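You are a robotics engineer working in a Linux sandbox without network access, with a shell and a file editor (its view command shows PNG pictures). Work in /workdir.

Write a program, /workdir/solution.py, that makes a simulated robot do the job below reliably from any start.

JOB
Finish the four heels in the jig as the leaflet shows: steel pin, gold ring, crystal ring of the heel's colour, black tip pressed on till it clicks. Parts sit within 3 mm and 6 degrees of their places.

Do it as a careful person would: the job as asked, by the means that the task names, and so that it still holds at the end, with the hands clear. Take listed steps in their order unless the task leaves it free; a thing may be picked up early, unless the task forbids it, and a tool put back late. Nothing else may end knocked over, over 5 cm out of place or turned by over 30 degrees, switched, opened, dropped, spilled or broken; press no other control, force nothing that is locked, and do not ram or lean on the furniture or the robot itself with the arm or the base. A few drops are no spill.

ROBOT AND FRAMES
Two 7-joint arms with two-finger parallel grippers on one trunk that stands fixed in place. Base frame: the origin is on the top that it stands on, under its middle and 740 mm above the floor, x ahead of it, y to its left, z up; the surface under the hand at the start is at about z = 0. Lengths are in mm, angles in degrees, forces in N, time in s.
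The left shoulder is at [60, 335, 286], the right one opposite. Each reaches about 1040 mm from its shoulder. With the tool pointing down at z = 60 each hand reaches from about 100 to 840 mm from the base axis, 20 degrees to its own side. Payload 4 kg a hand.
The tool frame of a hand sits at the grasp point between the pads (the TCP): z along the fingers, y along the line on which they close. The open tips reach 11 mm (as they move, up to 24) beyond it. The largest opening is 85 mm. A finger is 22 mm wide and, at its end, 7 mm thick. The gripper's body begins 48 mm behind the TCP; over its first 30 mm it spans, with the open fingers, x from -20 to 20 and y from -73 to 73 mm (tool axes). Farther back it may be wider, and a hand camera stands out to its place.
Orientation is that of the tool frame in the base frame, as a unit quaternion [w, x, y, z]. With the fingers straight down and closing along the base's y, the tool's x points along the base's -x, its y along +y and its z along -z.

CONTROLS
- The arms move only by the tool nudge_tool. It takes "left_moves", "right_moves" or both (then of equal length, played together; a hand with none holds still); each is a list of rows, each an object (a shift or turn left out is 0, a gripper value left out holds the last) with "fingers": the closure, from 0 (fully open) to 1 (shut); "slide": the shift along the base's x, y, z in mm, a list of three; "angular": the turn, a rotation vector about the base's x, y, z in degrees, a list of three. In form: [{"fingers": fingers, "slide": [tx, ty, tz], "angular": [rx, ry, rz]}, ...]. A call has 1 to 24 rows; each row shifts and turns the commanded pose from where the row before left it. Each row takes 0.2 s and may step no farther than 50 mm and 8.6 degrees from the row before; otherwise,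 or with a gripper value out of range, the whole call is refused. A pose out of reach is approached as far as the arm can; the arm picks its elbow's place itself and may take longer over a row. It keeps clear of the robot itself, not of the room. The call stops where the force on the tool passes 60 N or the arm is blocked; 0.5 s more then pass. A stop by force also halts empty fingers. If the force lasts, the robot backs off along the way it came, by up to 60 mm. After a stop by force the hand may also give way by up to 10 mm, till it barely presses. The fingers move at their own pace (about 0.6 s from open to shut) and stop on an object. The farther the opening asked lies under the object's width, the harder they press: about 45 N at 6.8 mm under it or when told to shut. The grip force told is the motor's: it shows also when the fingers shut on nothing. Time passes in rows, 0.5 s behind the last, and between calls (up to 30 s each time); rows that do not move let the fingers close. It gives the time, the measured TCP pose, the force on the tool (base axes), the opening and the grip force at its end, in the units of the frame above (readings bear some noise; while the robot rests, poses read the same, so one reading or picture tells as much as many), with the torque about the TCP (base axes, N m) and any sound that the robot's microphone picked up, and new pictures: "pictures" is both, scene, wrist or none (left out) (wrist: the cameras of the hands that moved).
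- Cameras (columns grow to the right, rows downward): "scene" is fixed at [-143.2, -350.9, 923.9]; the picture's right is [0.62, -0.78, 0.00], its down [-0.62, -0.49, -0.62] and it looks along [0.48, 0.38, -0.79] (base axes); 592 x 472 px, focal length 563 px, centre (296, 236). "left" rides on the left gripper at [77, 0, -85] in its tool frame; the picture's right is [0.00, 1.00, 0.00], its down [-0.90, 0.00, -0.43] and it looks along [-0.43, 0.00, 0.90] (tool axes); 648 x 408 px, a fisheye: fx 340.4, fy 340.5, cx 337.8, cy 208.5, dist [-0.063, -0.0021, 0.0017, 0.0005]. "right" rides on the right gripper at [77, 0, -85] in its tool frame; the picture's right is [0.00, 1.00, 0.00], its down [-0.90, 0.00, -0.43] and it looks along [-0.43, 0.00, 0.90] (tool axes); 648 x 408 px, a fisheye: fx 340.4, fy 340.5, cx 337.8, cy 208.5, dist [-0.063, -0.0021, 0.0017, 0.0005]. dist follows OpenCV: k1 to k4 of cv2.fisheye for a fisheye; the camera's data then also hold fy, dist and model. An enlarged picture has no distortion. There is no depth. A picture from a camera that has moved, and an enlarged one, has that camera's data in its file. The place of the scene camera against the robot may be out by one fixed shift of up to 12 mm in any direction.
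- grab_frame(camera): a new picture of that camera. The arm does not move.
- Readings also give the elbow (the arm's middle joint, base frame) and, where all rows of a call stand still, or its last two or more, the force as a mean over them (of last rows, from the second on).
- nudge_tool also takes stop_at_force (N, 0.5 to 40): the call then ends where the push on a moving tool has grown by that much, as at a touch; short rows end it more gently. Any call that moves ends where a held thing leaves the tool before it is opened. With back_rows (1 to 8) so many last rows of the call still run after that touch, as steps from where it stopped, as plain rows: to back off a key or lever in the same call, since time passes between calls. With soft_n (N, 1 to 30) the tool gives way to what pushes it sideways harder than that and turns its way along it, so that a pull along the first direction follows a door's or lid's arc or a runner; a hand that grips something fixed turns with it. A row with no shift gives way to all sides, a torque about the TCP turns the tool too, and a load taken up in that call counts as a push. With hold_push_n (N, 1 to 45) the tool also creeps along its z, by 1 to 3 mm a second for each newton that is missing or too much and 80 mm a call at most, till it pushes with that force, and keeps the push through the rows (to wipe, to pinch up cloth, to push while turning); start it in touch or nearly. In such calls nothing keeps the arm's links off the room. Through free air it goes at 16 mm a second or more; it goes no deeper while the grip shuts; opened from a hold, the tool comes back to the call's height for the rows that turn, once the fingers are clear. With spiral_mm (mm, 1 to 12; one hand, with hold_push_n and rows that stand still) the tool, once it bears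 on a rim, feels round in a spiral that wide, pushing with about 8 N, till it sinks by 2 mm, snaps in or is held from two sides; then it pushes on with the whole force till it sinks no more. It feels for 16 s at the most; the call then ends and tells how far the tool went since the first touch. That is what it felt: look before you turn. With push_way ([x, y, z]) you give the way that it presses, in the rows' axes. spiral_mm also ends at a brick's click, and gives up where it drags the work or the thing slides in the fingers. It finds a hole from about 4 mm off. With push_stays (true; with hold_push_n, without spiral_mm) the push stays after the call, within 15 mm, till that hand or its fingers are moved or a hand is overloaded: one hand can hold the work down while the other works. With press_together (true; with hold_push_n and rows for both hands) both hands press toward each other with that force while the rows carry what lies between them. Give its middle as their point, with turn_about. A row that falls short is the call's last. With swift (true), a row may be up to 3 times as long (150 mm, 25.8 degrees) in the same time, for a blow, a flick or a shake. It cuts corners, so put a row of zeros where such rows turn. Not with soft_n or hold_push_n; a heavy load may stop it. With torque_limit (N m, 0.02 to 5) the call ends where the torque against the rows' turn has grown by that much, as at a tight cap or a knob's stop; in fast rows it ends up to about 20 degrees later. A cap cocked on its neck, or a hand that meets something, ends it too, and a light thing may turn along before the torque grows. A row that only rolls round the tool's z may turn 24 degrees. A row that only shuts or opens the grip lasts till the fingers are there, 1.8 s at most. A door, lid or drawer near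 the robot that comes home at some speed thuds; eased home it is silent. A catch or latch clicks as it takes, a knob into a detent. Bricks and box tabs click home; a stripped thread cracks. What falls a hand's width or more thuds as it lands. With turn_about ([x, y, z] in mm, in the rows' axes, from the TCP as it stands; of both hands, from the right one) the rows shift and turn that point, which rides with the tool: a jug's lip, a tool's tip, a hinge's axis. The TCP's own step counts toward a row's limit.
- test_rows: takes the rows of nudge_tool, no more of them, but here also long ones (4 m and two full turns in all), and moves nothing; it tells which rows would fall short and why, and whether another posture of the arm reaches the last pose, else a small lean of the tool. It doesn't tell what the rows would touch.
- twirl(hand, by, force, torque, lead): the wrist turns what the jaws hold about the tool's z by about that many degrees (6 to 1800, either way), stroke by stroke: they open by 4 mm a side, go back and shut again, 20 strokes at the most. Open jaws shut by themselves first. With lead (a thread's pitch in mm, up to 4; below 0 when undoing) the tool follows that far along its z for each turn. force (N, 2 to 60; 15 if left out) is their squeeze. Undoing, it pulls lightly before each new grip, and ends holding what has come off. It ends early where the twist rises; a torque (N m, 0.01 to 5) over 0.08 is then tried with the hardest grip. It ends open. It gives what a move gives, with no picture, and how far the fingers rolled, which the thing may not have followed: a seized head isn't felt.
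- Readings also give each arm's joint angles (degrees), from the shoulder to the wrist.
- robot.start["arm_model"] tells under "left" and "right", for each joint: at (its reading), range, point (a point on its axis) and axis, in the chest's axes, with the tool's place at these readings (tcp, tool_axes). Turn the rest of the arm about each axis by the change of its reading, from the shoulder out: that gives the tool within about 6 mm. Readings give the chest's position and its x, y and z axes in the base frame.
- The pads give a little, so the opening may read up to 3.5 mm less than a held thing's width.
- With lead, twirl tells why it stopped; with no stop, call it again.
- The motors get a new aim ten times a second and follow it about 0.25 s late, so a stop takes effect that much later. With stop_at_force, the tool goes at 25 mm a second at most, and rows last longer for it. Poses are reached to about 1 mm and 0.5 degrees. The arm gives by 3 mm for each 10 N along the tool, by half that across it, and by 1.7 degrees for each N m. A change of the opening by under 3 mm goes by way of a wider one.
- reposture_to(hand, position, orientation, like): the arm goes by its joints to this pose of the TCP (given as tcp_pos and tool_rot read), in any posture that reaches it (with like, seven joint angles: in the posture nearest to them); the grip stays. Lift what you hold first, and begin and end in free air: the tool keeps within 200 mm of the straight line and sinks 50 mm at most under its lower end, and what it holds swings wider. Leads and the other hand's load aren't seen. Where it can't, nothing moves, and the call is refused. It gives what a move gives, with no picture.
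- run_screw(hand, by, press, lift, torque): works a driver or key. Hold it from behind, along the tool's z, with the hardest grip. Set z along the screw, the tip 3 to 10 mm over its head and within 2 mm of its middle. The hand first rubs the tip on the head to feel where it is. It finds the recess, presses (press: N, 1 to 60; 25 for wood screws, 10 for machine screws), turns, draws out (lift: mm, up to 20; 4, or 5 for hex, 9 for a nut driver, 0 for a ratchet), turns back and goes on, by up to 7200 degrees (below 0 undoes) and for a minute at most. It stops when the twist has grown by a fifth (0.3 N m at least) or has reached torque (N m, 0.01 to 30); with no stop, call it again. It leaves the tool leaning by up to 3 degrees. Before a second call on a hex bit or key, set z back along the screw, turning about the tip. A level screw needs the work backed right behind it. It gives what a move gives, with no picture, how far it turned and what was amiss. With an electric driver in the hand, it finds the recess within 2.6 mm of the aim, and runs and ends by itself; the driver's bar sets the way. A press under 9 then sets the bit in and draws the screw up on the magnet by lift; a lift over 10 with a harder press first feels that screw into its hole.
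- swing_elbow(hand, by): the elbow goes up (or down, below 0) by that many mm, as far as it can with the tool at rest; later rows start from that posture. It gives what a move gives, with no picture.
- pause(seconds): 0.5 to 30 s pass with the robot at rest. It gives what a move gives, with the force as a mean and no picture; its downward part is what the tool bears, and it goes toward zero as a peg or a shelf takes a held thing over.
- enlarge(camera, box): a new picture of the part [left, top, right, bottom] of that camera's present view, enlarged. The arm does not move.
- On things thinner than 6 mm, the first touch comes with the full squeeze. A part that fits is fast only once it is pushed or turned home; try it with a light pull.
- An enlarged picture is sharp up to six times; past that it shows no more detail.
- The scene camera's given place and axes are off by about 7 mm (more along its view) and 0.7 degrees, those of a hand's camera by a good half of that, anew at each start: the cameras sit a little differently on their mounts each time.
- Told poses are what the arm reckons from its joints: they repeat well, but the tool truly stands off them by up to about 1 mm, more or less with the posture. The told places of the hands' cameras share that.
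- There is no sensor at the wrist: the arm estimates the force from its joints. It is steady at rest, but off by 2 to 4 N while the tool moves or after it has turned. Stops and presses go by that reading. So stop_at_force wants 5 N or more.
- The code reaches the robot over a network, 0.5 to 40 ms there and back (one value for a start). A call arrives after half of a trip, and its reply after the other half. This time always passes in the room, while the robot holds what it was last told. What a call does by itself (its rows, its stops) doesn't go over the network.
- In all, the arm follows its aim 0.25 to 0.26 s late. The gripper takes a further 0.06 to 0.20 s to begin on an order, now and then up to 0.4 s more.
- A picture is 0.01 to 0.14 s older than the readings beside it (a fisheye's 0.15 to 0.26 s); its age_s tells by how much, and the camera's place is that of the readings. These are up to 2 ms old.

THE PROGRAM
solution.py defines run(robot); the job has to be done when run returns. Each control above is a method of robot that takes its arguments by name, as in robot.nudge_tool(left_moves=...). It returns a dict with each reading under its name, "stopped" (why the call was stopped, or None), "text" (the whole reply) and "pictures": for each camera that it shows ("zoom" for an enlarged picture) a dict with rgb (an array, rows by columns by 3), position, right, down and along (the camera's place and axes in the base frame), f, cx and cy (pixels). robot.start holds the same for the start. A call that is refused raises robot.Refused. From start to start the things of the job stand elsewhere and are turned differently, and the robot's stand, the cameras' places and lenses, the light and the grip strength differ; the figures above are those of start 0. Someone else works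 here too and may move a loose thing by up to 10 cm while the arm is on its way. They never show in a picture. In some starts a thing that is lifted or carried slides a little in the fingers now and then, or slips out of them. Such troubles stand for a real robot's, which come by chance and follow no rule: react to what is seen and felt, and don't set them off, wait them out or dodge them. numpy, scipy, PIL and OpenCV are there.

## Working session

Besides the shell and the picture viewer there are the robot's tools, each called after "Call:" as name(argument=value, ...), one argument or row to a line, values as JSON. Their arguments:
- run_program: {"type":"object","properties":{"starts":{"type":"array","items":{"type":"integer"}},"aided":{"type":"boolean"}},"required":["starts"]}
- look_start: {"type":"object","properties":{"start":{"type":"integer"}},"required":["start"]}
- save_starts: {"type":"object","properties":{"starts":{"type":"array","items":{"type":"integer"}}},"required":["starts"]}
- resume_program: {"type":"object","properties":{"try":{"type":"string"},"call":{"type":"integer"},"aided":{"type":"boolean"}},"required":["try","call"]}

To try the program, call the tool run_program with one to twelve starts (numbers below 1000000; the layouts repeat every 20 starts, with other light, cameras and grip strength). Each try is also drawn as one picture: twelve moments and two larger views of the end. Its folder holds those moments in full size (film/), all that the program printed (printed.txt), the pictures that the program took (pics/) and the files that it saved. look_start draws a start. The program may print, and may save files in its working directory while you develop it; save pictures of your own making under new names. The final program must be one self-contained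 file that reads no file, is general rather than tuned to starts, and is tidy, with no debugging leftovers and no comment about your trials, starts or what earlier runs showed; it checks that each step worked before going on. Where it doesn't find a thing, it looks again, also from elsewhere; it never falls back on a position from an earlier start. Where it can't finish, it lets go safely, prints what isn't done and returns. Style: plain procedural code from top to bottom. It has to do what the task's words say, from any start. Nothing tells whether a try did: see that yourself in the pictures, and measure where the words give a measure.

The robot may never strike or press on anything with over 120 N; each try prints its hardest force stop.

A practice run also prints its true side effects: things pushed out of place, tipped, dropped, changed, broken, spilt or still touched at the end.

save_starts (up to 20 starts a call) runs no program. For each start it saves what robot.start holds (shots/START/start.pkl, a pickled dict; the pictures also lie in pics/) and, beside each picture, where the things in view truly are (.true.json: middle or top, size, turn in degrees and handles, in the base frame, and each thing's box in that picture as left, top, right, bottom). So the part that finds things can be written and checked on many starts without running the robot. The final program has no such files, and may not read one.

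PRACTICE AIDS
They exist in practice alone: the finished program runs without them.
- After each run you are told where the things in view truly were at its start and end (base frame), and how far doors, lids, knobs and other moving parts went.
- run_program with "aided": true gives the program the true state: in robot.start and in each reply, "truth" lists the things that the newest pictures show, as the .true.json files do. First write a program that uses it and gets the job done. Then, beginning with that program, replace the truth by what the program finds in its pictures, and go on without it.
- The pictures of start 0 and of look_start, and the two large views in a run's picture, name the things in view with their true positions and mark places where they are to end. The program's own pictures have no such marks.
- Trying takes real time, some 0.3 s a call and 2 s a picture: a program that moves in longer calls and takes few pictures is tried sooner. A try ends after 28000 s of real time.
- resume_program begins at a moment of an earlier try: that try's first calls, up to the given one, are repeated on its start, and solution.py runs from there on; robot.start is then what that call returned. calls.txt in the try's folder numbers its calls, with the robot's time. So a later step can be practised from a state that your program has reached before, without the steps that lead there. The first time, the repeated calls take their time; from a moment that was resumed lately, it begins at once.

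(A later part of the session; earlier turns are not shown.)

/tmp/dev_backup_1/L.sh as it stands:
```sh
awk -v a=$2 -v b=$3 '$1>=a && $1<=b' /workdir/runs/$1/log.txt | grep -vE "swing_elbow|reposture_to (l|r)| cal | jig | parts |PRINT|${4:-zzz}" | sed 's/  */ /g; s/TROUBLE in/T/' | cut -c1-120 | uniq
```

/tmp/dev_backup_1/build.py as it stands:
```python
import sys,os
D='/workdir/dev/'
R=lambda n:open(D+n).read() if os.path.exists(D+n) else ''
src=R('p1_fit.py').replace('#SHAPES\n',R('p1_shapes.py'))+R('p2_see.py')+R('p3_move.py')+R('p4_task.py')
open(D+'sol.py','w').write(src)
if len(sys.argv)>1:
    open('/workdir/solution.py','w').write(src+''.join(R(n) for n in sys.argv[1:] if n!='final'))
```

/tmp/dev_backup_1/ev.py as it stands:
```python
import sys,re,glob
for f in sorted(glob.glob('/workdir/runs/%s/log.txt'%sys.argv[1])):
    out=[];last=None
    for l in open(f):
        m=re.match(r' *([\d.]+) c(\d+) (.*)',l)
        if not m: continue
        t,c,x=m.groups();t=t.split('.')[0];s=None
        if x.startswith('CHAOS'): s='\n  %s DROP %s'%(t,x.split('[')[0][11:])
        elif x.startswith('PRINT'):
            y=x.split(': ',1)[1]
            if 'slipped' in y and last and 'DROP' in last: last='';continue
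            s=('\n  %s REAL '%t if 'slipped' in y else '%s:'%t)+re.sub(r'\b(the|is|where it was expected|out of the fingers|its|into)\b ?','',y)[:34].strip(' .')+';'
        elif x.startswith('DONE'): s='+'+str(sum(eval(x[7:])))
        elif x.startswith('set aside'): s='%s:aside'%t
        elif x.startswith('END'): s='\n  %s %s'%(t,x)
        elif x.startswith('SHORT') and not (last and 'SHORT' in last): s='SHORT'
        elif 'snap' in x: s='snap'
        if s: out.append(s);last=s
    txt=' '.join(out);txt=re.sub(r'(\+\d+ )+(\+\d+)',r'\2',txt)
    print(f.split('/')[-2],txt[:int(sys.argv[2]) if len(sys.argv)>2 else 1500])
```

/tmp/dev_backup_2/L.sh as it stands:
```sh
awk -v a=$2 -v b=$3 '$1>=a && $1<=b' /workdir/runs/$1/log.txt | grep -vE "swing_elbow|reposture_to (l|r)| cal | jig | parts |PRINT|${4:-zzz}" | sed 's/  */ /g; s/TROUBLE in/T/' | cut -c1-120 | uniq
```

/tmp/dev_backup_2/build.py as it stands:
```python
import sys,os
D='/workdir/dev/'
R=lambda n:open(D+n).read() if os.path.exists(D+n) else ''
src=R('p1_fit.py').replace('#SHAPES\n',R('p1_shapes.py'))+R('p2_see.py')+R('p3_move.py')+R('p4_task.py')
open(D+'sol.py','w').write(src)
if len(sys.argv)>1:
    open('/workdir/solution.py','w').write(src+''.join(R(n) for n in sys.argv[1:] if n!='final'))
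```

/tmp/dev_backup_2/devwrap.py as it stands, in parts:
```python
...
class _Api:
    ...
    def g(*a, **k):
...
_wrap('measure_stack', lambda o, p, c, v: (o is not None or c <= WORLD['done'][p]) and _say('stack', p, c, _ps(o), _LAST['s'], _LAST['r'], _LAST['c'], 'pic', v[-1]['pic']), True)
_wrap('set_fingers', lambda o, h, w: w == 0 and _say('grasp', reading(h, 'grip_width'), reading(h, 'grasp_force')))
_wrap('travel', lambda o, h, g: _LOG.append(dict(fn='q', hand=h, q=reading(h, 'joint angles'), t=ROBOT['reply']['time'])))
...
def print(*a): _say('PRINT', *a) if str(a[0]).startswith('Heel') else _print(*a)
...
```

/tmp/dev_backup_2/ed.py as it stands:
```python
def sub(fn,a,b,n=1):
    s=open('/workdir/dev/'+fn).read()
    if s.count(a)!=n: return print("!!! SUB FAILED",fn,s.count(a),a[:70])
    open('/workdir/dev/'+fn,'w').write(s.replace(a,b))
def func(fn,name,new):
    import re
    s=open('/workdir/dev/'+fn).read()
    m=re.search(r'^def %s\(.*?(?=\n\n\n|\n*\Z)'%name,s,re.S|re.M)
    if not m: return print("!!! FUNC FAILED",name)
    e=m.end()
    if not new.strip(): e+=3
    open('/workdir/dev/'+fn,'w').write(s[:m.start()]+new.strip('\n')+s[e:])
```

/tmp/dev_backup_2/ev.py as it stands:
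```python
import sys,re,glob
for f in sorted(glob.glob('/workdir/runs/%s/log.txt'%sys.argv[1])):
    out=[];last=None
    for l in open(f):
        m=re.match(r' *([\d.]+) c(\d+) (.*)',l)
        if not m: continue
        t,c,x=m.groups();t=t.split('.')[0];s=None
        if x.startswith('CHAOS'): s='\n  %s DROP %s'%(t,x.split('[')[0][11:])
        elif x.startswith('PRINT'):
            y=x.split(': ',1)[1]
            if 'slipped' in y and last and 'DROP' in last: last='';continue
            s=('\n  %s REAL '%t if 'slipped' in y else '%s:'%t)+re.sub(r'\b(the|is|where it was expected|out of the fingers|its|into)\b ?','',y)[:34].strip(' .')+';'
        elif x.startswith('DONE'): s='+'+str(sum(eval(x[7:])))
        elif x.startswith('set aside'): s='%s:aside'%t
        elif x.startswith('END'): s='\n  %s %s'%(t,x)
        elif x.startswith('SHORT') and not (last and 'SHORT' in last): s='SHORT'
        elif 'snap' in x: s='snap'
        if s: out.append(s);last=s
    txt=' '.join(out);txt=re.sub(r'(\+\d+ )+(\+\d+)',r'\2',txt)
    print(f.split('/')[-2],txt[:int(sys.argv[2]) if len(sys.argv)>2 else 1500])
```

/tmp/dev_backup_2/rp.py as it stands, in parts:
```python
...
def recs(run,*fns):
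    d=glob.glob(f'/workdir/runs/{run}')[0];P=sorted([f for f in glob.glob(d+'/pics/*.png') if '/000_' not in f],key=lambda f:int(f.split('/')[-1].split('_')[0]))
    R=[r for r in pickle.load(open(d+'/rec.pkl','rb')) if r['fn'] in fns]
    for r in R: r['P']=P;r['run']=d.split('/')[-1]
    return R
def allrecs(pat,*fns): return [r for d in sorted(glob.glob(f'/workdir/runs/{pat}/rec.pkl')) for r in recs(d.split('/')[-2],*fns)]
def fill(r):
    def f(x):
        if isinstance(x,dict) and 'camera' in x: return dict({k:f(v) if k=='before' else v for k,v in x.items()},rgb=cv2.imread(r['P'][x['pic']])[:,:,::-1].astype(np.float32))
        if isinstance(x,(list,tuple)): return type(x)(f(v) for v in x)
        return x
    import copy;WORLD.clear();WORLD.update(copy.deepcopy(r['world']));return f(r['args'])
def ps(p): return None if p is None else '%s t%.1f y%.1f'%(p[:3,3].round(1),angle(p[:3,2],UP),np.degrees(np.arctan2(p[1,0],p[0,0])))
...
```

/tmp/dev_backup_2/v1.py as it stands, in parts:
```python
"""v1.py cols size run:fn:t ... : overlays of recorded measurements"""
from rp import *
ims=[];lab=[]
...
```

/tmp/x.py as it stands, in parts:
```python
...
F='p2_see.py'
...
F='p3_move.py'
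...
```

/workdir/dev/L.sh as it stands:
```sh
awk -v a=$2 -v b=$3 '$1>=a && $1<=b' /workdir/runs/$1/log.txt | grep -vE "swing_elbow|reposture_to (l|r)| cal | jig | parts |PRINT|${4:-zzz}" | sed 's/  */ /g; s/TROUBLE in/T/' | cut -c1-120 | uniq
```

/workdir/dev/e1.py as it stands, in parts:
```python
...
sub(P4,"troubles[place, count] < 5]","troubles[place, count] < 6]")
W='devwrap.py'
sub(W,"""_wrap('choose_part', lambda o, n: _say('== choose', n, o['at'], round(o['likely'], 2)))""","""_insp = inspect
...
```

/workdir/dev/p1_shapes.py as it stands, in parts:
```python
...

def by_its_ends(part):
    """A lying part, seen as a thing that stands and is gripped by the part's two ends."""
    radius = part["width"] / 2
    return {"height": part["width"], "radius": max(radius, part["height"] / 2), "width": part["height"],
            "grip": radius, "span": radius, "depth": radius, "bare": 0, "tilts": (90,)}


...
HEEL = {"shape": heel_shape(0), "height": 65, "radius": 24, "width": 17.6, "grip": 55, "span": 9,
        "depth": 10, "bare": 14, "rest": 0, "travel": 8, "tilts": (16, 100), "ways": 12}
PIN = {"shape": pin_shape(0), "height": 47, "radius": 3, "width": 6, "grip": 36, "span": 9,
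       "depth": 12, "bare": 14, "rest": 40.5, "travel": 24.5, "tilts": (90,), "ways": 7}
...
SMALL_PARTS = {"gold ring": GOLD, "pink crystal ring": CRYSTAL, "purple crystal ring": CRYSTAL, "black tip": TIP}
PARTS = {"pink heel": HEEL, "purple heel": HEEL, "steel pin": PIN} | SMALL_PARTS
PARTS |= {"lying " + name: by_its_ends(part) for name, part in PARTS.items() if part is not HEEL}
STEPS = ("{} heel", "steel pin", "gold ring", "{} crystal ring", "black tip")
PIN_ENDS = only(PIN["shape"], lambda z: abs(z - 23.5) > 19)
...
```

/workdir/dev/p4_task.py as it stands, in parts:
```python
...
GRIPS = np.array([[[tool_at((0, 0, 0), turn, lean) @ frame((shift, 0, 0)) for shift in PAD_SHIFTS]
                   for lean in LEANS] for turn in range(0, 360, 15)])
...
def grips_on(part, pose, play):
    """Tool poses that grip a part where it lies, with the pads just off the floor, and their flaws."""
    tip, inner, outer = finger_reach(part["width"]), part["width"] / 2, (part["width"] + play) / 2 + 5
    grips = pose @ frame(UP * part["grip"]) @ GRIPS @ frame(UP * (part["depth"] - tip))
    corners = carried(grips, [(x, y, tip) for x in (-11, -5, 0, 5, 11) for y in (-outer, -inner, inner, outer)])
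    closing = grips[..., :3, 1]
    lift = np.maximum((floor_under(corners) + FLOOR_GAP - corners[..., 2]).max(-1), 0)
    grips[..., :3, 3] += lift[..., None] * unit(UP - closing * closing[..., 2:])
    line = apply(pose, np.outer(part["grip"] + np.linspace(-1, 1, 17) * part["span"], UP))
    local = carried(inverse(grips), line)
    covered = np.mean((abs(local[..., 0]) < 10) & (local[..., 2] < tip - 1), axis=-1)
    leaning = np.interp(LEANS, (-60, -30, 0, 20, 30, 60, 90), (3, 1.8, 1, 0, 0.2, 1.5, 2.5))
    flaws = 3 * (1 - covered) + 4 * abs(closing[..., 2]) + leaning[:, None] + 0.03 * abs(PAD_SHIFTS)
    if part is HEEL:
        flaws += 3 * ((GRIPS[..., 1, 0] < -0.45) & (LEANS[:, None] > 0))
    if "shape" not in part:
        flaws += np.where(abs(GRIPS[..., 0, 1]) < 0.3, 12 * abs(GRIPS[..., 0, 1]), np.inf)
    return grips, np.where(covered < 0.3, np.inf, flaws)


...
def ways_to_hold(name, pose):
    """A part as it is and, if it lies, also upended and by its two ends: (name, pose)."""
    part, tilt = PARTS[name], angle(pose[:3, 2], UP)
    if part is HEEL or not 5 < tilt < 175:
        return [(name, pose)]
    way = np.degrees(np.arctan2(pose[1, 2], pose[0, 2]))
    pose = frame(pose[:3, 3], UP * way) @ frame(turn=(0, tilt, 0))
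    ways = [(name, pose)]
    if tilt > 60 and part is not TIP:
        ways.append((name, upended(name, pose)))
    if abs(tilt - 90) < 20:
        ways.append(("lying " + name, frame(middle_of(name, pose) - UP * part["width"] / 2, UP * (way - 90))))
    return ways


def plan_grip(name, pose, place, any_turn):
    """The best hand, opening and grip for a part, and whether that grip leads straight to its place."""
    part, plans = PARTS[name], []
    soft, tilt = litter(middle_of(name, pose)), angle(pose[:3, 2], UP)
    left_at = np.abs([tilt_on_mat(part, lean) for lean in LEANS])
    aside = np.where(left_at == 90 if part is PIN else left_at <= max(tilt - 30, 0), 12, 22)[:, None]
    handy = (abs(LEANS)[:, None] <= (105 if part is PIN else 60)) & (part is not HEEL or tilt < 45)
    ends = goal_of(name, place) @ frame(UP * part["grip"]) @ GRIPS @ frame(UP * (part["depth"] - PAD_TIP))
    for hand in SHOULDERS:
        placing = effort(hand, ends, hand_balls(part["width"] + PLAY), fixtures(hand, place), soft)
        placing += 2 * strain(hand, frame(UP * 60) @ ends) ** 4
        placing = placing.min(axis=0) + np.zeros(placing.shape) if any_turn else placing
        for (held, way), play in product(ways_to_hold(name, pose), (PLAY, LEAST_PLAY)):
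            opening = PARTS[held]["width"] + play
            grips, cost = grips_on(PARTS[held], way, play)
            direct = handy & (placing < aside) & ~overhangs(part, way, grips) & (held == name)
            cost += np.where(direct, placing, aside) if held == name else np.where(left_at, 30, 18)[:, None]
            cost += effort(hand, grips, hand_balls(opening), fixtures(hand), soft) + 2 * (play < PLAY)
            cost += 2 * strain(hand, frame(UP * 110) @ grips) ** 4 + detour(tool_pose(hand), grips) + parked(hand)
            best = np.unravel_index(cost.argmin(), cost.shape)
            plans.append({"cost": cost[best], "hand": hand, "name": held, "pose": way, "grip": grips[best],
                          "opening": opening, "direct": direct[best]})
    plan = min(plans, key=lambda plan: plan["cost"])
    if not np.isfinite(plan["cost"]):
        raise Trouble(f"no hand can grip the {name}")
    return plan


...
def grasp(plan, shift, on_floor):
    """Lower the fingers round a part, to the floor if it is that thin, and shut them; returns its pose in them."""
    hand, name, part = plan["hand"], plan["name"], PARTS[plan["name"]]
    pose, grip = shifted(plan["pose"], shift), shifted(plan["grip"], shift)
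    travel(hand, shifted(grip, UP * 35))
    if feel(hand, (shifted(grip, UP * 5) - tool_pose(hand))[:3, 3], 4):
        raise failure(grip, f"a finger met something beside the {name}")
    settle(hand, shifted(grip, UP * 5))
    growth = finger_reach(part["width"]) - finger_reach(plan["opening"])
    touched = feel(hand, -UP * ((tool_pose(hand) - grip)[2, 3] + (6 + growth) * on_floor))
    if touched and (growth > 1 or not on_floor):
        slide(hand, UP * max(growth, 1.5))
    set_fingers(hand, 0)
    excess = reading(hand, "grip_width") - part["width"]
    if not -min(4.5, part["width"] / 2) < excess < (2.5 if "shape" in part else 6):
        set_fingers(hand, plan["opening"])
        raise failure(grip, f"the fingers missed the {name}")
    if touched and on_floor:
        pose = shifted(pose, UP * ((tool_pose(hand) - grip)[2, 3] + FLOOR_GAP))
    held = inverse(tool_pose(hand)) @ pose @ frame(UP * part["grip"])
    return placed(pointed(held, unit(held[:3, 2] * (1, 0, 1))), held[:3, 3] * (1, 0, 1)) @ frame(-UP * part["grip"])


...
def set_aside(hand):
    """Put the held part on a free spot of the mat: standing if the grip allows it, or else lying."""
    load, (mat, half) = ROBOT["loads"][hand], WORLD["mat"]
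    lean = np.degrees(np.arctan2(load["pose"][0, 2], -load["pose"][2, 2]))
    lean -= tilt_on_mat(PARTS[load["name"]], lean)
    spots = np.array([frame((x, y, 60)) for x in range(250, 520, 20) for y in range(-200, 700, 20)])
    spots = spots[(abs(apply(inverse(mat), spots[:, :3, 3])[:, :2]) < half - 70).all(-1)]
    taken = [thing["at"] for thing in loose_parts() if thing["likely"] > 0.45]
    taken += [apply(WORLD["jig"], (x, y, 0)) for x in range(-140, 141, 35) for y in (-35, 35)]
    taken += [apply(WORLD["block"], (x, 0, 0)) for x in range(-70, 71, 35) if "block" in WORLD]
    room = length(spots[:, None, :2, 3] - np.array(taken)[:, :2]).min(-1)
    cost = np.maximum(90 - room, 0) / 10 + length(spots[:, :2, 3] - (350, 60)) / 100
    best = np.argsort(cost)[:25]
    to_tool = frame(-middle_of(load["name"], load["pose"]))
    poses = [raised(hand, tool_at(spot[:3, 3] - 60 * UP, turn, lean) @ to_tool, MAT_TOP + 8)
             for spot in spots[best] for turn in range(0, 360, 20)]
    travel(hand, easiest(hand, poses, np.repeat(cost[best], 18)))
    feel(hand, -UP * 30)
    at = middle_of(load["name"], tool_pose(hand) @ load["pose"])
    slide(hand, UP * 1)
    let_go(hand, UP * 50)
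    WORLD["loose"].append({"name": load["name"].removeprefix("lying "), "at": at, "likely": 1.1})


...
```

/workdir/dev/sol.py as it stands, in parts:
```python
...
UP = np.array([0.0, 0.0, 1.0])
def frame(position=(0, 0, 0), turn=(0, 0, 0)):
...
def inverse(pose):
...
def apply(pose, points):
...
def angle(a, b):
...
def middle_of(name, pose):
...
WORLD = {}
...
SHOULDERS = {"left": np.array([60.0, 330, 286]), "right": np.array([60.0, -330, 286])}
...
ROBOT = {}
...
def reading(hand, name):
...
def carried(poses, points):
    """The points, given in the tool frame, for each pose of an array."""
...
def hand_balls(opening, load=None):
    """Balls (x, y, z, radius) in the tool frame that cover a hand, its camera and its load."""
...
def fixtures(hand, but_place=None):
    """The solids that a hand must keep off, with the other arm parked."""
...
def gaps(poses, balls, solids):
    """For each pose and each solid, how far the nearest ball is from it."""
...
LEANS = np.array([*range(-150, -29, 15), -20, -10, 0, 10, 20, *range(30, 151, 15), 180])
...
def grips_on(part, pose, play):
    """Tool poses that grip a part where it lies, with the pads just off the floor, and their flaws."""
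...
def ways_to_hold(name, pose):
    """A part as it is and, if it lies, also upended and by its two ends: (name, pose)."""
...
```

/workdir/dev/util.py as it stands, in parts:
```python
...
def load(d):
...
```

```bash
cd /workdir/dev; cat > E.sh <<'E'
python3 ev.py "$1" | sed 's/ SHORT//g; s/+16 snap +17 snap +18 snap +19 snap +20/OK4/; s/ cpu [0-9]*//' | tr -d '\n' | sed 's/  */ /g; s/\([0-9][0-9][0-9]_start\)/\n\1/g; s/ [0-9]* END \[5, 5, 5, 5\]/ ./g'; echo
E
bash E.sh '022_*'; grep -h " cal " ../runs/022_*/log.txt | awk '{printf "%s ", $5}'
```

```text
022_start46 +16 847 REAL black tip slipped; 928 REAL black tip slipped; snap +17 snap +18 1128:aside snap +19 1223:fingers missed black tip; 1335:fingers missed black tip; 1449:fingers missed black tip; 1590:no black tip in sight and in reach; 1607 END [4, 5, 5, 5]
022_start55 OK4 .
022_start57 +5 377 REAL steel pin slipped; OK4 .
022_start59 +8 465 REAL gold ring slipped; +11 672:fingers missed gold ring; +16 snap +17 1018:aside snap +18 snap +19 snap +20 .
022_start61 +1 179:fingers missed pink heel; OK4 .
022_start62 +3 252:part no longer shows at place; +12 736 REAL pink crystal ring slipped; OK4 .
022_start63 +15 760 REAL purple crystal ring slipped; OK4 .
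022_start64 OK4 .
022_start65 +8 +9 +12 657:no pink crystal ring shows; +16 snap +17 snap +18 972 REAL black tip slipped; snap +19 snap +20 .
022_start66 +7 461 REAL steel pin slipped; +8 OK4 .
022_start67 +1 170:fingers missed pink heel; +4 +15 895 REAL purple crystal ring slipped; OK4 .
022_start68 +3 279:no purple heel shows; OK4 .
1.0 1.0 0.99 1.0 1.0 0.99 0.99 0.99 1.0 0.99 0.99 1.0 1.0 0.99 1.0 0.99 1.0 0.99 0.99 1.0 0.99 1.0 1.0 0.99 
```

```bash
cd /workdir/dev; bash L.sh 022_start46 1190 1600 SHORT | cut -c1-110 | head -40; python3 v1.py 4 300 022_start46:loose:1205 022_start46:loose:1315 022_start46:loose:1430 022_start46:loose:1540
```

```text
1193.2 c739 loose [592.7 223.5 17.1] t88.4 y173 0.98 pic 187
1196.9 c741 bore [592.7 223.5 17.1] t88.4 y173 -0.55 pic 188
1196.9 c741 plan left [575.8 243.2 31.5] t134.6 y-27 lean -45 strain 0.30 cost 11.3 open 26 True 
1216.1 c748 again [-1.2 0.7 0. ] 0.96
1221.9 c752 grasp 0.0 22.0
1223.6 c753 T pick_up the fingers missed the black tip
1273.0 c781 == choose black tip [590.3 225.6 12.7] 0.94
1273.0 c781 plan right [586.1 225.6 35.8] t150.0 y-0 lean 30 strain 0.43 cost 4.8 open 36 True 
1300.7 c789 loose [594.5 221.3 7.9] t33.2 y-168 0.97 pic 202
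1300.7 c789 bore [594.5 221.3 7.9] t33.2 y-168 0.78 pic 202
1300.7 c789 plan left [590.4 233.1 35.8] t156.7 y180 lean 20 strain 0.53 cost 11.3 open 26 True 
1322.3 c796 again [0.3 1.3 0. ] 0.97
1333.7 c806 grasp 0.0 21.7
1335.1 c807 T pick_up the fingers missed the black tip
1391.6 c840 == choose black tip [589.1 221.4 14. ] 0.95
1391.6 c840 plan right [579.2 218.8 36.1] t150.0 y15 lean 30 strain 0.00 cost 4.9 open 36 True 
1418.7 c848 loose [594. 218.5 6.1] t26.6 y142 0.91 pic 216
1418.7 c848 bore [594. 218.5 6.1] t26.6 y142 0.87 pic 216
1418.7 c848 plan left [581.4 229.7 31.4] t139.8 y12 lean 20 strain 0.74 cost 15.4 open 26 True 
1435.0 c854 again [-1.1 1.3 0. ] 0.92
1447.7 c865 grasp 0.0 21.4
1449.0 c866 T pick_up the fingers missed the black tip
1500.7 c896 == choose black tip [479.9 -20.1 14. ] 0.24
1500.7 c896 plan left [479.9 -9.6 42.5] t170.0 y-90 lean 10 strain 0.00 cost 3.4 open 36 True 
1520.4 c901 T measure_loose no black tip shows where it was expected
1520.4 c901 == choose black tip [589.8 217.7 14. ] 0.94
1520.4 c901 plan left [579.9 215. 36.1] t150.0 y15 lean 30 strain 0.54 cost 4.9 open 36 True 
1528.8 c905 loose [595.2 215.8 3.8] t25.4 y167 0.89 pic 232
1528.8 c905 T plan_grip no hand can grip the black tip
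1528.8 c905 == choose black tip [ 480. -191.7 14. ] 0.05
1528.8 c905 plan left [ 480. -191.3 45.2] t160.0 y-90 lean 20 strain 0.00 cost 2.5 open 36 True 
1540.3 c910 T measure_loose no black tip shows where it was expected
1540.3 c910 == choose black tip [19.3 47.9 14. ] 0.04
1540.3 c910 plan right [22.8 61. 31.4] t160.0 y75 lean -20 strain 0.03 cost 5.4 open 36 True 
1560.9 c919 T measure_loose no black tip shows where it was expected
1560.9 c919 == choose black tip [489.7 250. 14. ] 0.03
1560.9 c919 plan left [496.5 261.8 52.4] t160.0 y-120 lean 20 strain 0.30 cost 3.7 open 36 True 
1583.8 c930 T measure_loose no black tip shows where it was expected
1583.8 c930 == choose black tip [531.1 34.4 14. ] 0.02
1583.8 c930 plan left [542.9 41.2 52.4] t160.0 y-150 lean 20 strain 0.23 cost 2.4 open 36 True 
022_start46:loose:1205 [592.7 223.5  17.1] t88.4 y172.7 []
022_start46:loose:1315 [594.5 221.3   7.9] t33.2 y-168.2 []
022_start46:loose:1430 [594.  218.5   6.1] t26.6 y142.0 []
022_start46:loose:1540 None []
```

View /workdir/pics/m1.png

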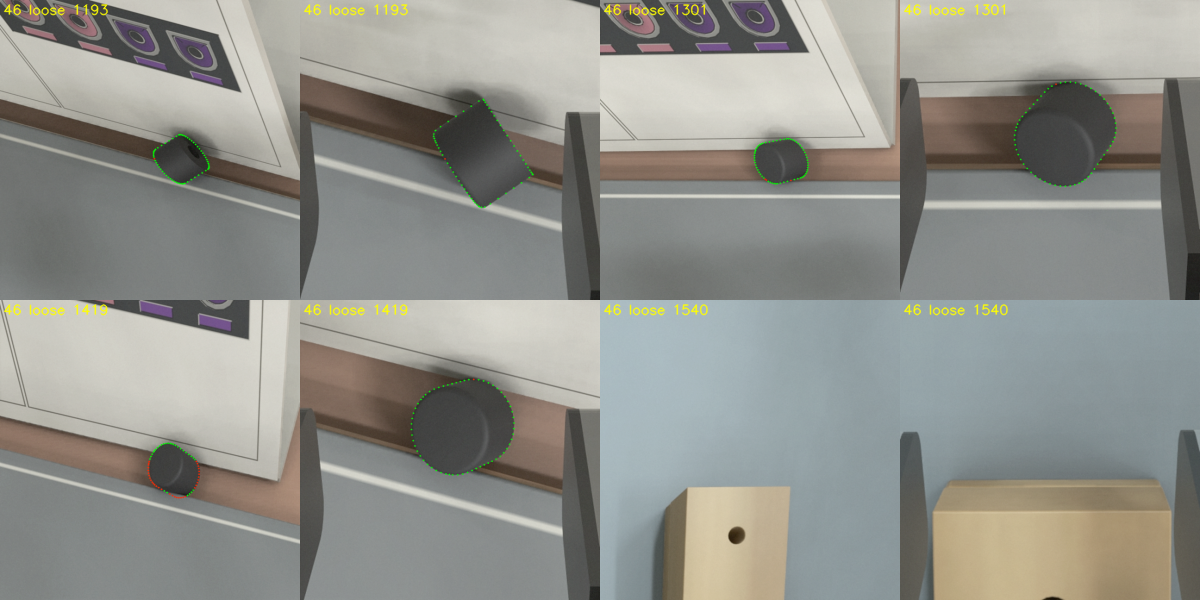

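```bash
cd /workdir/dev; sed -n '749,753p;797,807p;861,866p' ../runs/022_start46/calls.txt | cut -c1-220; ls ../runs/022_start46 ../runs/022_start46/film; cat > i8.py <<'E'
from rp import *
for r in recs('022_start46','plan_grip'):
    if int(r['t']) in (1196,1300,1418) and 'out' in r:
        fill(r);o=r['out'];T=inverse(o['grip']);p=o['pose']
        print(int(r['t']),'middle in tool',apply(T,middle_of('black tip',p)).round(1),'axis',(T@p)[:3,2].round(2),'closing',o['grip'][:3,1].round(2),'z',o['grip'][:3,2].round(2))
        print(apply(o['grip'],[(x,y,24) for x in(-11,11) for y in (-18,-9,9,18)]).round(0).tolist())
print(ps(WORLD['mat'][0]),WORLD['mat'][1],ps(WORLD['leaflet'][0]))
E
python3 i8.py
```

```text
749 1217.3 s nudge_tool
750 1219.4 s nudge_tool
751 1220.5 s nudge_tool
752 1221.9 s nudge_tool
753 1223.6 s nudge_tool
797 1323.5 s nudge_tool
798 1325.6 s nudge_tool
799 1326.5 s nudge_tool
800 1327.5 s nudge_tool
801 1328.4 s nudge_tool
802 1329.3 s nudge_tool
803 1330.2 s nudge_tool
804 1331.7 s nudge_tool
805 1332.6 s nudge_tool
806 1333.7 s nudge_tool
807 1335.1 s nudge_tool
861 1443.0 s nudge_tool
862 1443.9 s nudge_tool
863 1445.2 s nudge_tool
864 1446.2 s nudge_tool
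865 1447.7 s nudge_tool
866 1449.0 s nudge_tool
../runs/022_start46:
calls.txt
film
film.png
log.txt
pics
printed.txt
rec.pkl
solution.py

../runs/022_start46/film:
00_0s.png
01_58s.png
02_114s.png
03_183s.png
04_258s.png
05_396s.png
06_547s.png
07_794s.png
08_930s.png
09_1147s.png
10_1355s.png
11_1607s.png
1196 middle in tool [ 4.1  0.  24.3] axis [-0.71 -0.   -0.71] closing [-0.63 -0.73  0.26] z [ 0.4  -0.59 -0.7 ]
[[589.0, 246.0, 3.0], [584.0, 239.0, 5.0], [572.0, 226.0, 10.0], [567.0, 220.0, 12.0], [604.0, 238.0, 17.0], [598.0, 232.0, 20.0], [587.0, 219.0, 24.0], [581.0, 212.0, 27.0]]
1300 middle in tool [ 0.2  0.  24.9] axis [ 0.34 -0.   -0.94] closing [ 0.03  0.92 -0.39] z [ 0.07 -0.39 -0.92]
[[602.0, 207.0, 22.0], [603.0, 215.0, 18.0], [603.0, 232.0, 11.0], [604.0, 240.0, 8.0], [581.0, 207.0, 20.0], [581.0, 216.0, 16.0], [581.0, 232.0, 9.0], [582.0, 240.0, 6.0]]
1418 middle in tool [-2.5  0.  24.4] axis [ 0.34 -0.   -0.94] closing [-0.04 -0.92  0.39] z [ 0.54 -0.35 -0.76]
[[586.0, 236.0, 0.0], [586.0, 228.0, 4.0], [585.0, 211.0, 11.0], [585.0, 203.0, 14.0], [604.0, 240.0, 12.0], [604.0, 232.0, 15.0], [603.0, 215.0, 22.0], [603.0, 207.0, 26.0]]
[393. 171.   0.] t0.0 y-90.0 [490.5 190.5] [647.9 388.5 142.7] t18.0 y-90.0
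```

```bash
cd /workdir/dev; python3 - <<'E'
from ed import *
func('p1_shapes.py','by_its_ends','''
def stand_in(name, height, width, leeway):
    """A part that lies badly, seen as an upright thing that is only gripped to be put elsewhere."""
    return {"of": name, "height": height, "radius": max(height, width) / 2, "width": width, "leeway": leeway,
            "grip": height / 2, "span": height / 2, "depth": height / 2, "bare": 0, "tilts": (90,)}
''')
sub('p1_shapes.py','''PARTS |= {"lying " + name: by_its_ends(part) for name, part in PARTS.items() if part is not HEEL}
''','''PARTS |= {"lying " + name: stand_in(name, part["width"], part["height"], 0.3)
          for name, part in PARTS.items() if part is not HEEL}
PARTS |= {"tilted " + name: stand_in(name, 10, part["width"] + 1, 9) for name, part in SMALL_PARTS.items()}
''')
sub('p4_task.py','''    corners = carried(grips, [(x, y, tip) for x in (-11, -5, 0, 5, 11) for y in (-outer, -inner, inner, outer)])
''','''    rim = [(x, tip) for x in (-7, -3, 3, 7)] + [(x, tip - back) for x in (-11, 11) for back in (0, 4, 8, 12)]
    corners = carried(grips, [(x, y, z) for x, z in rim for y in (-outer, -inner, inner, outer)])
''')
sub('p4_task.py','''    if "shape" not in part:
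        flaws += np.where(abs(GRIPS[..., 0, 1]) < 0.3, 12 * abs(GRIPS[..., 0, 1]), np.inf)
''','''    if part is not PIN and abs(pose[2, 2]) < 0.98:
        flaws += np.interp(covered, (0.3, 0.6), (10, 0))
    if "of" in part:
        askew = abs(GRIPS[..., 0, 1]) / part["leeway"]
        flaws += np.where(askew < 1, 3.6 * askew + np.interp(covered, (0.3, 0.7), (8, 0)), np.inf)
''')
sub('p4_task.py','''"""A part as it is and, if it lies, also upended and by its two ends: (name, pose)."""''','''"""A part as it is and, if it lies or leans, also from any side, upended and by its two ends: (name, pose)."""''')
sub('p4_task.py','''    ways = [(name, pose)]
''','''    ways = [(name, pose)]
    if part is not PIN:
        ways.append(("tilted " + name, frame(middle_of(name, pose) - UP * 5, UP * way)))
''')
sub('p4_task.py','np.where(left_at, 30, 18)','np.where(left_at, 27, 15)')
sub('p4_task.py','''load["name"].removeprefix("lying ")''','''PARTS[load["name"]].get("of", load["name"])''')
sub('p4_task.py','''(2.5 if "shape" in part else 6)''','''(6 if "of" in part else 2.5)''')
E
python3 build.py; cat c8.py | head -30; cat > i9.py <<'E'
from rp import *
for r in allrecs('02[012]_*','plan_grip'):
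    name,pose,place,anyt=r['args']
    if abs(pose[2,2])>.98: continue
    fill(r);o=r.get('out')
    ROBOT.update(reply={f'{h}_{k}':v for h in SHOULDERS for k,v in (('tcp_pos',(400,100,200)),('tool_rot',(0,0,1,0)),('grip_width',30))},loads=dict.fromkeys(SHOULDERS))
    def d(o):
        if not o: return 'none'
        T=inverse(o['grip']);return '%s %s lean %.0f cz %.2f mid %s cost %.0f %s'%(o['name'][:4],o['hand'][0],np.degrees(np.arctan2(o['grip'][:3,0]@o['pose'][:3,2],-o['grip'][:3,2]@o['pose'][:3,2])),o['grip'][2,1],apply(T,middle_of(name,pose))[::2].round(0),o['cost'],'D'*int(o['direct']))
    try: n=plan_grip(name,pose,place,anyt)
    except Trouble: n=None
    print(r['run'][2]+r['run'][8:],int(r['t']),name[-9:],'t%.0f'%angle(pose[:3,2],UP),d(o),'=>',d(n))
E
python3 i9.py | sed 's/  */ /g; s/\.\]/]/g; s/\. / /g'
```

```text
"""parts at the leaflet / beside jig or block: is there a grip"""
from rp import *
rng=np.random.default_rng(int(sys.argv[1]));R=[r for r in allrecs('013_*','plan_grip') if r['args'][0][-3:] in('pin','tip')];res={}
for k in range(int(sys.argv[2])):
    r=R[rng.integers(len(R))];name,_,place,_=fill(r);part=PARTS[name];mat,half=WORLD['mat'];WORLD['failed']=[]
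    ROBOT['reply']={h+k:v for h in SHOULDERS for k,v in (('_tcp_pos',RESTS[h]),('_tool_rot',[0,0,1,0]))}
    kind=rng.choice(['gutter','edge']);rad=part['width']/2;lx=apply(inverse(mat),WORLD['leaflet'][0][:3,3])[0]+rng.uniform(-200,200)
    ref,p={'gutter':(mat,(lx,half[1]+rng.uniform(rad,20-rad),0)),'edge':(mat,(lx,half[1]-rng.uniform(2,15),0)),'jig':(WORLD['jig'],(rng.uniform(-130,130),rng.choice([-1,1])*(45+rad+rng.uniform(0,3)),0)),'block':(WORLD['block'],(rng.uniform(-70,70),rng.choice([-1,1])*(22+rad+rng.uniform(0,3)),0))}[kind]
    at=apply(ref,p);tl=rng.choice([0,90,90,180]) if part is TIP else 90;kind+=str(tl);pose=resting(part,at,tl,np.degrees(np.arctan2(ref[1,0],ref[0,0]))+rng.choice([0,180])+rng.normal(0,30 if 'edge' in kind else 2))
    try: p=plan_grip(name,pose,place,True);o=('ends' if p['name']!=name else 'direct' if p['direct'] else 'aside')+'%d'%abs(round(np.degrees(np.arctan2(p['grip'][:3,0]@p['pose'][:3,2],-p['grip'][:3,2]@p['pose'][:3,2]))))+'/%d'%round(np.degrees(np.arcsin(abs(p['grip'][2,1]))))
    except Trouble: o='NONE'
    d=res.setdefault(name.split()[-1]+' '+kind,{});d[o]=d.get(o,0)+1
for k in sorted(res): print(k,sorted(res[k].items()))
0t21 662 gold ring t90 gold l lean -45 cz -0.26 mid [-8 22] cost 11 D => gold l lean -45 cz -0.26 mid [-8 22] cost 17 D
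0t21 866 gold ring t90 gold l lean 60 cz 0.00 mid [-6 23] cost 5 D => gold l lean -30 cz 0.26 mid [-8 22] cost 6 D
0t22 930 black tip t88 blac r lean 60 cz 0.00 mid [-6 24] cost 7 D => blac l lean -20 cz 0.00 mid [-7 21] cost 9 D
0t23 802 stal ring t46 purp l lean -60 cz -0.36 mid [ 8 23] cost 9 D => purp l lean 60 cz 0.36 mid [-7 22] cost 10 D
0t23 878 stal ring t46 purp r lean 60 cz 0.00 mid [-7 21] cost 18 => purp r lean 60 cz 0.00 mid [-7 21] cost 16 
0t29 234 rple heel t14 purp l lean -60 cz -0.07 mid [19 25] cost 6 D => purp l lean -45 cz 0.23 mid [16 30] cost 5 D
0t34 235 rple heel t15 purp l lean -60 cz 0.03 mid [19 25] cost 5 D => purp l lean -60 cz 0.03 mid [19 25] cost 4 D
0t34 637 steel pin t90 stee r lean 45 cz 0.26 mid [-2 27] cost 7 D => stee r lean 45 cz 0.26 mid [-2 27] cost 6 D
0t38 198 rple heel t20 purp l lean -60 cz -0.07 mid [19 25] cost 5 D => purp l lean -60 cz -0.07 mid [19 25] cost 4 D
1t44 150 pink heel t13 pink l lean -45 cz 0.19 mid [16 30] cost 4 D => pink l lean -45 cz 0.21 mid [16 30] cost 4 D
1t47 1058 black tip t88 blac l lean -20 cz 0.00 mid [-7 21] cost 9 D => blac l lean -20 cz 0.00 mid [-7 21] cost 9 D
1t47 1293 black tip t85 blac l lean 60 cz 0.00 mid [-7 22] cost 7 D => blac l lean 60 cz 0.00 mid [-7 22] cost 6 D
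1t50 696 stal ring t39 pink r lean 45 cz 0.00 mid [-7 21] cost 4 D => pink r lean 45 cz 0.00 mid [-7 21] cost 3 D
1t56 97 pink heel t14 pink l lean -30 cz 0.06 mid [11 33] cost 2 D => pink l lean -30 cz 0.12 mid [11 33] cost 3 D
2t46 1097 black tip t85 lyin l lean 20 cz 0.00 mid [-10 24] cost 21 => tilt r lean 20 cz 0.00 mid [-7 19] cost 17 
2t46 1135 black tip t86 blac r lean -20 cz 0.00 mid [-7 21] cost 7 D => blac r lean -20 cz 0.00 mid [-7 21] cost 6 D
2t46 1196 black tip t88 blac l lean -45 cz 0.26 mid [ 4 24] cost 11 D => blac l lean -20 cz 0.00 mid [-4 22] cost 12 D
2t46 1300 black tip t33 blac l lean 20 cz -0.39 mid [ 0 25] cost 11 D => blac l lean 20 cz -0.39 mid [ 0 25] cost 18 D
2t46 1418 black tip t27 blac l lean 20 cz 0.39 mid [-2 24] cost 15 D => blac l lean 20 cz 0.39 mid [-2 24] cost 21 D
2t46 1528 black tip t25 none => tilt l lean -0 cz 0.00 mid [-7 25] cost 31 
2t57 540 steel pin t90 stee l lean 90 cz 0.00 mid [-12 22] cost 8 D => stee l lean 90 cz 0.00 mid [-12 22] cost 8 D
2t59 238 rple heel t16 purp l lean -45 cz 0.05 mid [16 30] cost 3 D => purp r lean 45 cz 0.21 mid [-16 30] cost 3 D
2t59 991 black tip t91 lyin l lean -0 cz 0.00 mid [ 0 24] cost 22 => tilt l lean 10 cz 0.00 mid [-7 19] cost 17 
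2t59 1030 black tip t90 blac r lean 60 cz 0.00 mid [-6 24] cost 6 D => blac r lean 60 cz 0.00 mid [-6 24] cost 13 D
2t61 690 gold ring t90 gold l lean -45 cz -0.26 mid [-8 22] cost 12 D => gold l lean -45 cz -0.26 mid [-8 22] cost 12 D
2t63 742 stal ring t45 purp l lean -60 cz -0.35 mid [ 8 23] cost 11 D => purp l lean 60 cz 0.35 mid [-8 23] cost 11 D
2t63 828 stal ring t90 purp l lean -45 cz 0.26 mid [-8 22] cost 9 D => purp l lean -45 cz 0.26 mid [-8 22] cost 14 D
2t64 162 pink heel t13 pink l lean -45 cz 0.19 mid [16 30] cost 4 D => pink l lean -45 cz 0.22 mid [16 30] cost 4 D
2t65 1042 black tip t86 blac r lean 60 cz 0.00 mid [-6 23] cost 6 D => blac r lean 60 cz 0.00 mid [-6 23] cost 7 D
2t66 536 steel pin t90 stee l lean 90 cz 0.00 mid [-12 22] cost 6 D => stee l lean 90 cz 0.00 mid [-12 22] cost 6 D
```

```bash
cd /workdir/dev; cat > j1.py <<'E'
from rp import *
for r in recs('022_start46','plan_grip'):
    if int(r['t']) not in (1300,1528) or abs(r['args'][1][2,2])>.98: continue
    name,pose,place,_=fill(r);WORLD['failed']=[]
    ROBOT.update(reply={f'{h}_{k}':v for h in SHOULDERS for k,v in (('tcp_pos',(400,100,200)),('tool_rot',(0,0,1,0)),('grip_width',30))},loads=dict.fromkeys(SHOULDERS))
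    held,way=ways_to_hold(name,pose)[1];g,c=grips_on(PARTS[held],way,8);print(r['t'],middle_of(name,pose).round(1))
    b=hand_balls(PARTS[held]['width']+8);F=fixtures('left');G=gaps(g,b,F)
    for li,l in enumerate(LEANS):
        if l not in(0,20,30,45,60): continue
        for ti in range(24):
            if g[ti,li,0,1,1]<.98: continue
            print(l,'cy %.2f'%g[ti,li,0,0,1],*['| f%.1f mid%s gap%.1f(%d)'%(c[ti,li,s],apply(inverse(g[ti,li,s]),middle_of(name,pose))[::2].round().astype(int),G[ti,li,s].min(),G[ti,li,s].argmin()) for s in range(3)]);break
print([(i,f[0][:3,3].round().tolist()) for i,f in enumerate(F[:14]) if i>10])
E
python3 j1.py
```

```text
1300.7 [592.  223.5  12.9]
0 cy -0.05 | f1.8 mid[ 7 19] gap-6.9(12) | f2.2 mid[ 0 21] gap0.3(12) | f2.4 mid[-7 21] gap1.8(11)
20 cy -0.05 | f0.8 mid[ 7 19] gap-60.9(12) | f0.6 mid[ 0 19] gap-53.9(12) | f0.8 mid[-7 19] gap-46.9(12)
30 cy -0.05 | f1.2 mid[ 6 20] gap-90.9(12) | f0.7 mid[ 0 19] gap-97.3(12) | f0.9 mid[-7 19] gap-91.8(12)
45 cy -0.05 | f3.5 mid[ 4 22] gap-109.2(13) | f1.1 mid[ 0 19] gap-104.3(13) | f1.7 mid[-7 19] gap-99.3(13)
60 cy -0.05 | f2.9 mid[ 2 22] gap-159.2(13) | f1.8 mid[ 0 19] gap-155.7(13) | f2.5 mid[-7 19] gap-152.2(13)
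1528.8 [592.9 216.9   9.2]
0 cy 0.17 | f1.7 mid[ 7 19] gap-10.5(12) | f10.0 mid[ 0 25] gap-2.2(12) | f10.2 mid[-7 25] gap1.8(11)
20 cy 0.17 | f2.4 mid[ 6 21] gap-61.0(12) | f0.8 mid[-1 20] gap-54.3(12) | f1.2 mid[-8 21] gap-47.3(12)
30 cy 0.17 | f6.7 mid[ 5 23] gap-82.8(12) | f0.8 mid[-1 20] gap-83.8(12) | f0.7 mid[-7 19] gap-81.8(12)
45 cy 0.17 | finf mid[ 1 25] gap-107.1(13) | f1.7 mid[-2 21] gap-102.3(13) | f1.5 mid[-7 19] gap-97.4(13)
60 cy 0.17 | f10.7 mid[-1 24] gap-156.5(13) | f2.0 mid[-3 21] gap-153.0(13) | f2.3 mid[-7 19] gap-149.6(13)
[(11, [393.0, 171.0, 0.0]), (12, [686.0, 388.0, 130.0]), (13, [878.0, 171.0, 0.0])]
```

```bash
cd /workdir/dev; sed -i 's/if g\[ti,li,0,1,1\]<.98/if g[ti,li,0,1,1]*(1 if l<0 else -1)<.98/; s/(0,20,30,45,60)/(-45,-30,-20,20,30,45,60)/; s/gap%.1f(%d)/gap%.1f(%d) s%.1f/; s/G\[ti,li,s\].argmin())/G[ti,li,s].argmin(),strain("left",g[ti,li,s]))/' j1.py; python3 j1.py
```

```text
1300.7 [592.  223.5  12.9]
-45 cy -0.05 | f3.2 mid[ 7 19] gap-40.0(26) s0.9 | f3.2 mid[ 2 21] gap-40.1(26) s0.9 | finf mid[ 0 26] gap-38.9(26) s0.9
-30 cy -0.05 | f2.5 mid[ 7 19] gap-25.1(27) s0.8 | f2.3 mid[ 0 19] gap-28.4(27) s0.7 | finf mid[-2 28] gap-30.2(27) s0.7
-20 cy -0.05 | f2.4 mid[ 7 19] gap-15.6(27) s0.8 | f2.5 mid[ 1 20] gap-20.9(27) s0.8 | finf mid[-4 26] gap-25.5(27) s0.8
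20 cy 0.05 | finf mid[ 4 26] gap-11.2(12) s0.8 | f1.0 mid[-1 20] gap-18.6(12) s0.8 | f0.8 mid[-7 19] gap-24.6(12) s0.8
30 cy 0.05 | finf mid[ 2 28] gap3.5(11) s0.7 | f0.7 mid[ 0 19] gap-0.7(11) s0.7 | f0.9 mid[-7 19] gap-2.8(12) s0.8
45 cy 0.05 | finf mid[ 0 26] gap-26.1(27) s1.0 | f1.7 mid[-2 21] gap-22.9(27) s1.0 | f1.7 mid[-7 19] gap-17.9(27) s1.0
60 cy 0.05 | finf mid[-2 24] gap-43.1(27) s1.0 | f1.8 mid[-2 20] gap-41.5(27) s1.0 | f2.5 mid[-7 19] gap-39.5(27) s1.0
1528.8 [592.9 216.9   9.2]
-45 cy 0.17 | f3.1 mid[ 7 19] gap-37.4(31) s1.0 | f8.7 mid[ 4 23] gap-36.0(31) s1.0 | finf mid[ 5 31] gap-30.4(31) s1.0
-30 cy 0.17 | f2.3 mid[ 7 19] gap-6.5(12) s1.0 | finf mid[ 3 25] gap-6.9(31) s1.0 | finf mid[ 0 31] gap-11.7(31) s1.0
-20 cy 0.17 | f2.2 mid[ 7 19] gap-8.1(12) s1.0 | finf mid[ 3 27] gap-4.0(27) s1.0 | finf mid[-3 30] gap-5.8(27) s1.0
20 cy -0.17 | finf mid[ 3 30] gap-11.7(12) s1.0 | finf mid[-3 27] gap-17.8(12) s0.9 | f0.7 mid[-7 19] gap-26.1(12) s0.9
30 cy -0.17 | finf mid[ 0 31] gap3.5(11) s1.0 | finf mid[-3 25] gap0.3(12) s1.0 | f0.7 mid[-7 19] gap-6.5(12) s1.0
45 cy -0.17 | finf mid[-5 31] gap-12.3(27) s1.0 | f7.1 mid[-4 23] gap-11.1(27) s1.0 | f1.5 mid[-7 19] gap-8.4(27) s1.0
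60 cy -0.17 | finf mid[-6 26] gap-40.2(31) s1.0 | f3.7 mid[-6 22] gap-41.7(31) s1.0 | f2.3 mid[-7 19] gap-42.5(31) s1.0
[(11, [393.0, 171.0, 0.0]), (12, [686.0, 388.0, 130.0]), (13, [878.0, 171.0, 0.0])]
```

```bash
cd /workdir/dev; python3 - <<'E'
from ed import *
sub('p4_task.py','''    if part is not PIN and abs(pose[2, 2]) < 0.98:
        flaws += np.interp(covered, (0.3, 0.6), (10, 0))
''','''    if part is not PIN:
        flaws += abs(closing[..., 2]) * np.interp(covered, (0.3, 0.65), (50, 0))
''')
E
python3 build.py; python3 i9.py | sed 's/  */ /g; s/\.\]/]/g; s/\. / /g' | grep -vE "heel|pin"
```

```text
0t21 662 gold ring t90 gold l lean -45 cz -0.26 mid [-8 22] cost 11 D => gold l lean 60 cz 0.00 mid [ 7 21] cost 17 
0t21 866 gold ring t90 gold l lean 60 cz 0.00 mid [-6 23] cost 5 D => gold l lean 60 cz 0.00 mid [-6 23] cost 5 D
0t22 930 black tip t88 blac r lean 60 cz 0.00 mid [-6 24] cost 7 D => blac r lean 60 cz 0.00 mid [-6 24] cost 5 D
0t23 802 stal ring t46 purp l lean -60 cz -0.36 mid [ 8 23] cost 9 D => purp l lean 60 cz 0.36 mid [-7 22] cost 10 D
0t23 878 stal ring t46 purp r lean 60 cz 0.00 mid [-7 21] cost 18 => purp r lean 60 cz 0.00 mid [-7 21] cost 16 
1t47 1058 black tip t88 blac l lean -20 cz 0.00 mid [-7 21] cost 9 D => blac l lean -20 cz 0.00 mid [-7 21] cost 9 D
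1t47 1293 black tip t85 blac l lean 60 cz 0.00 mid [-7 22] cost 7 D => blac l lean 60 cz 0.00 mid [-7 22] cost 6 D
2t46 1097 black tip t85 lyin l lean 20 cz 0.00 mid [-10 24] cost 21 => tilt r lean 20 cz 0.00 mid [-7 19] cost 17 
2t46 1135 black tip t86 blac r lean -20 cz 0.00 mid [-7 21] cost 7 D => blac r lean -20 cz 0.00 mid [-7 21] cost 6 D
2t46 1196 black tip t88 blac l lean -45 cz 0.26 mid [ 4 24] cost 11 D => blac l lean -20 cz 0.00 mid [-4 22] cost 12 D
2t46 1300 black tip t33 blac l lean 20 cz -0.39 mid [ 0 25] cost 11 D => tilt l lean -0 cz 0.00 mid [-7 21] cost 21 
2t46 1418 black tip t27 blac l lean 20 cz 0.39 mid [-2 24] cost 15 D => tilt r lean 30 cz 0.00 mid [-1 20] cost 23 
2t46 1528 black tip t25 none => blac r lean 10 cz 0.11 mid [-2 24] cost 30 D
2t59 991 black tip t91 lyin l lean -0 cz 0.00 mid [ 0 24] cost 22 => tilt l lean 10 cz 0.00 mid [-7 19] cost 17 
2t59 1030 black tip t90 blac r lean 60 cz 0.00 mid [-6 24] cost 6 D => blac r lean 60 cz 0.00 mid [-6 24] cost 5 D
2t61 690 gold ring t90 gold l lean -45 cz -0.26 mid [-8 22] cost 12 D => gold l lean -45 cz -0.26 mid [-8 22] cost 14 D
2t63 742 stal ring t45 purp l lean -60 cz -0.35 mid [ 8 23] cost 11 D => purp l lean 60 cz 0.35 mid [-8 23] cost 14 D
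2t63 828 stal ring t90 purp l lean -45 cz 0.26 mid [-8 22] cost 9 D => purp r lean 60 cz 0.00 mid [ 0 21] cost 15 
2t65 1042 black tip t86 blac r lean 60 cz 0.00 mid [-6 23] cost 6 D => blac r lean 60 cz 0.00 mid [-6 23] cost 5 D
```

```bash
cd /workdir/dev; python3 - <<'E'
from ed import *
sub('p1_shapes.py','part["width"] + 1, 9)','part["width"] + 1, 1.1)')
sub('p1_shapes.py','''    """A part that lies badly, seen as an upright thing that is only gripped to be put elsewhere."""''','''    """A part that lies badly, seen as an upright thing that is only gripped to be put elsewhere.

    leeway is the sine of the angle by which the fingers may close off its y.
    """''')
sub('devwrap.py',"reading(h, 'grasp_force')))","reading(h, 'grasp_force'), reading(h, 'tcp_pos')))")
E
python3 build.py; python3 i9.py | sed 's/  */ /g; s/\.\]/]/g; s/\. / /g' | grep -E "tilt|lyin"; python3 build.py devwrap.py; awk 'length>120' sol.py; python3 smoke.py 2>&1 | tail -3; python3 fake.py 2 | cut -c1-200
```

```text
2t46 1097 black tip t85 lyin l lean 20 cz 0.00 mid [-10 24] cost 21 => tilt r lean 20 cz 0.00 mid [-7 19] cost 17 
2t46 1300 black tip t33 blac l lean 20 cz -0.39 mid [ 0 25] cost 11 D => tilt l lean -0 cz 0.00 mid [-7 21] cost 23 
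2t46 1418 black tip t27 blac l lean 20 cz 0.39 mid [-2 24] cost 15 D => tilt r lean 30 cz 0.00 mid [-1 20] cost 26 
2t59 991 black tip t91 lyin l lean -0 cz 0.00 mid [ 0 24] cost 22 => tilt l lean 10 cz 0.00 mid [-7 19] cost 17 

  64.9 c49 END [0, 0, 0, 0] cpu 11

2 [4, 4, 4, 3] sim 539 cpu 42 faults 0 l10 l-20 l20 l10 l20 l20 l20 l20 l20 l20 r20 r20 r30 r20 r20 []
```

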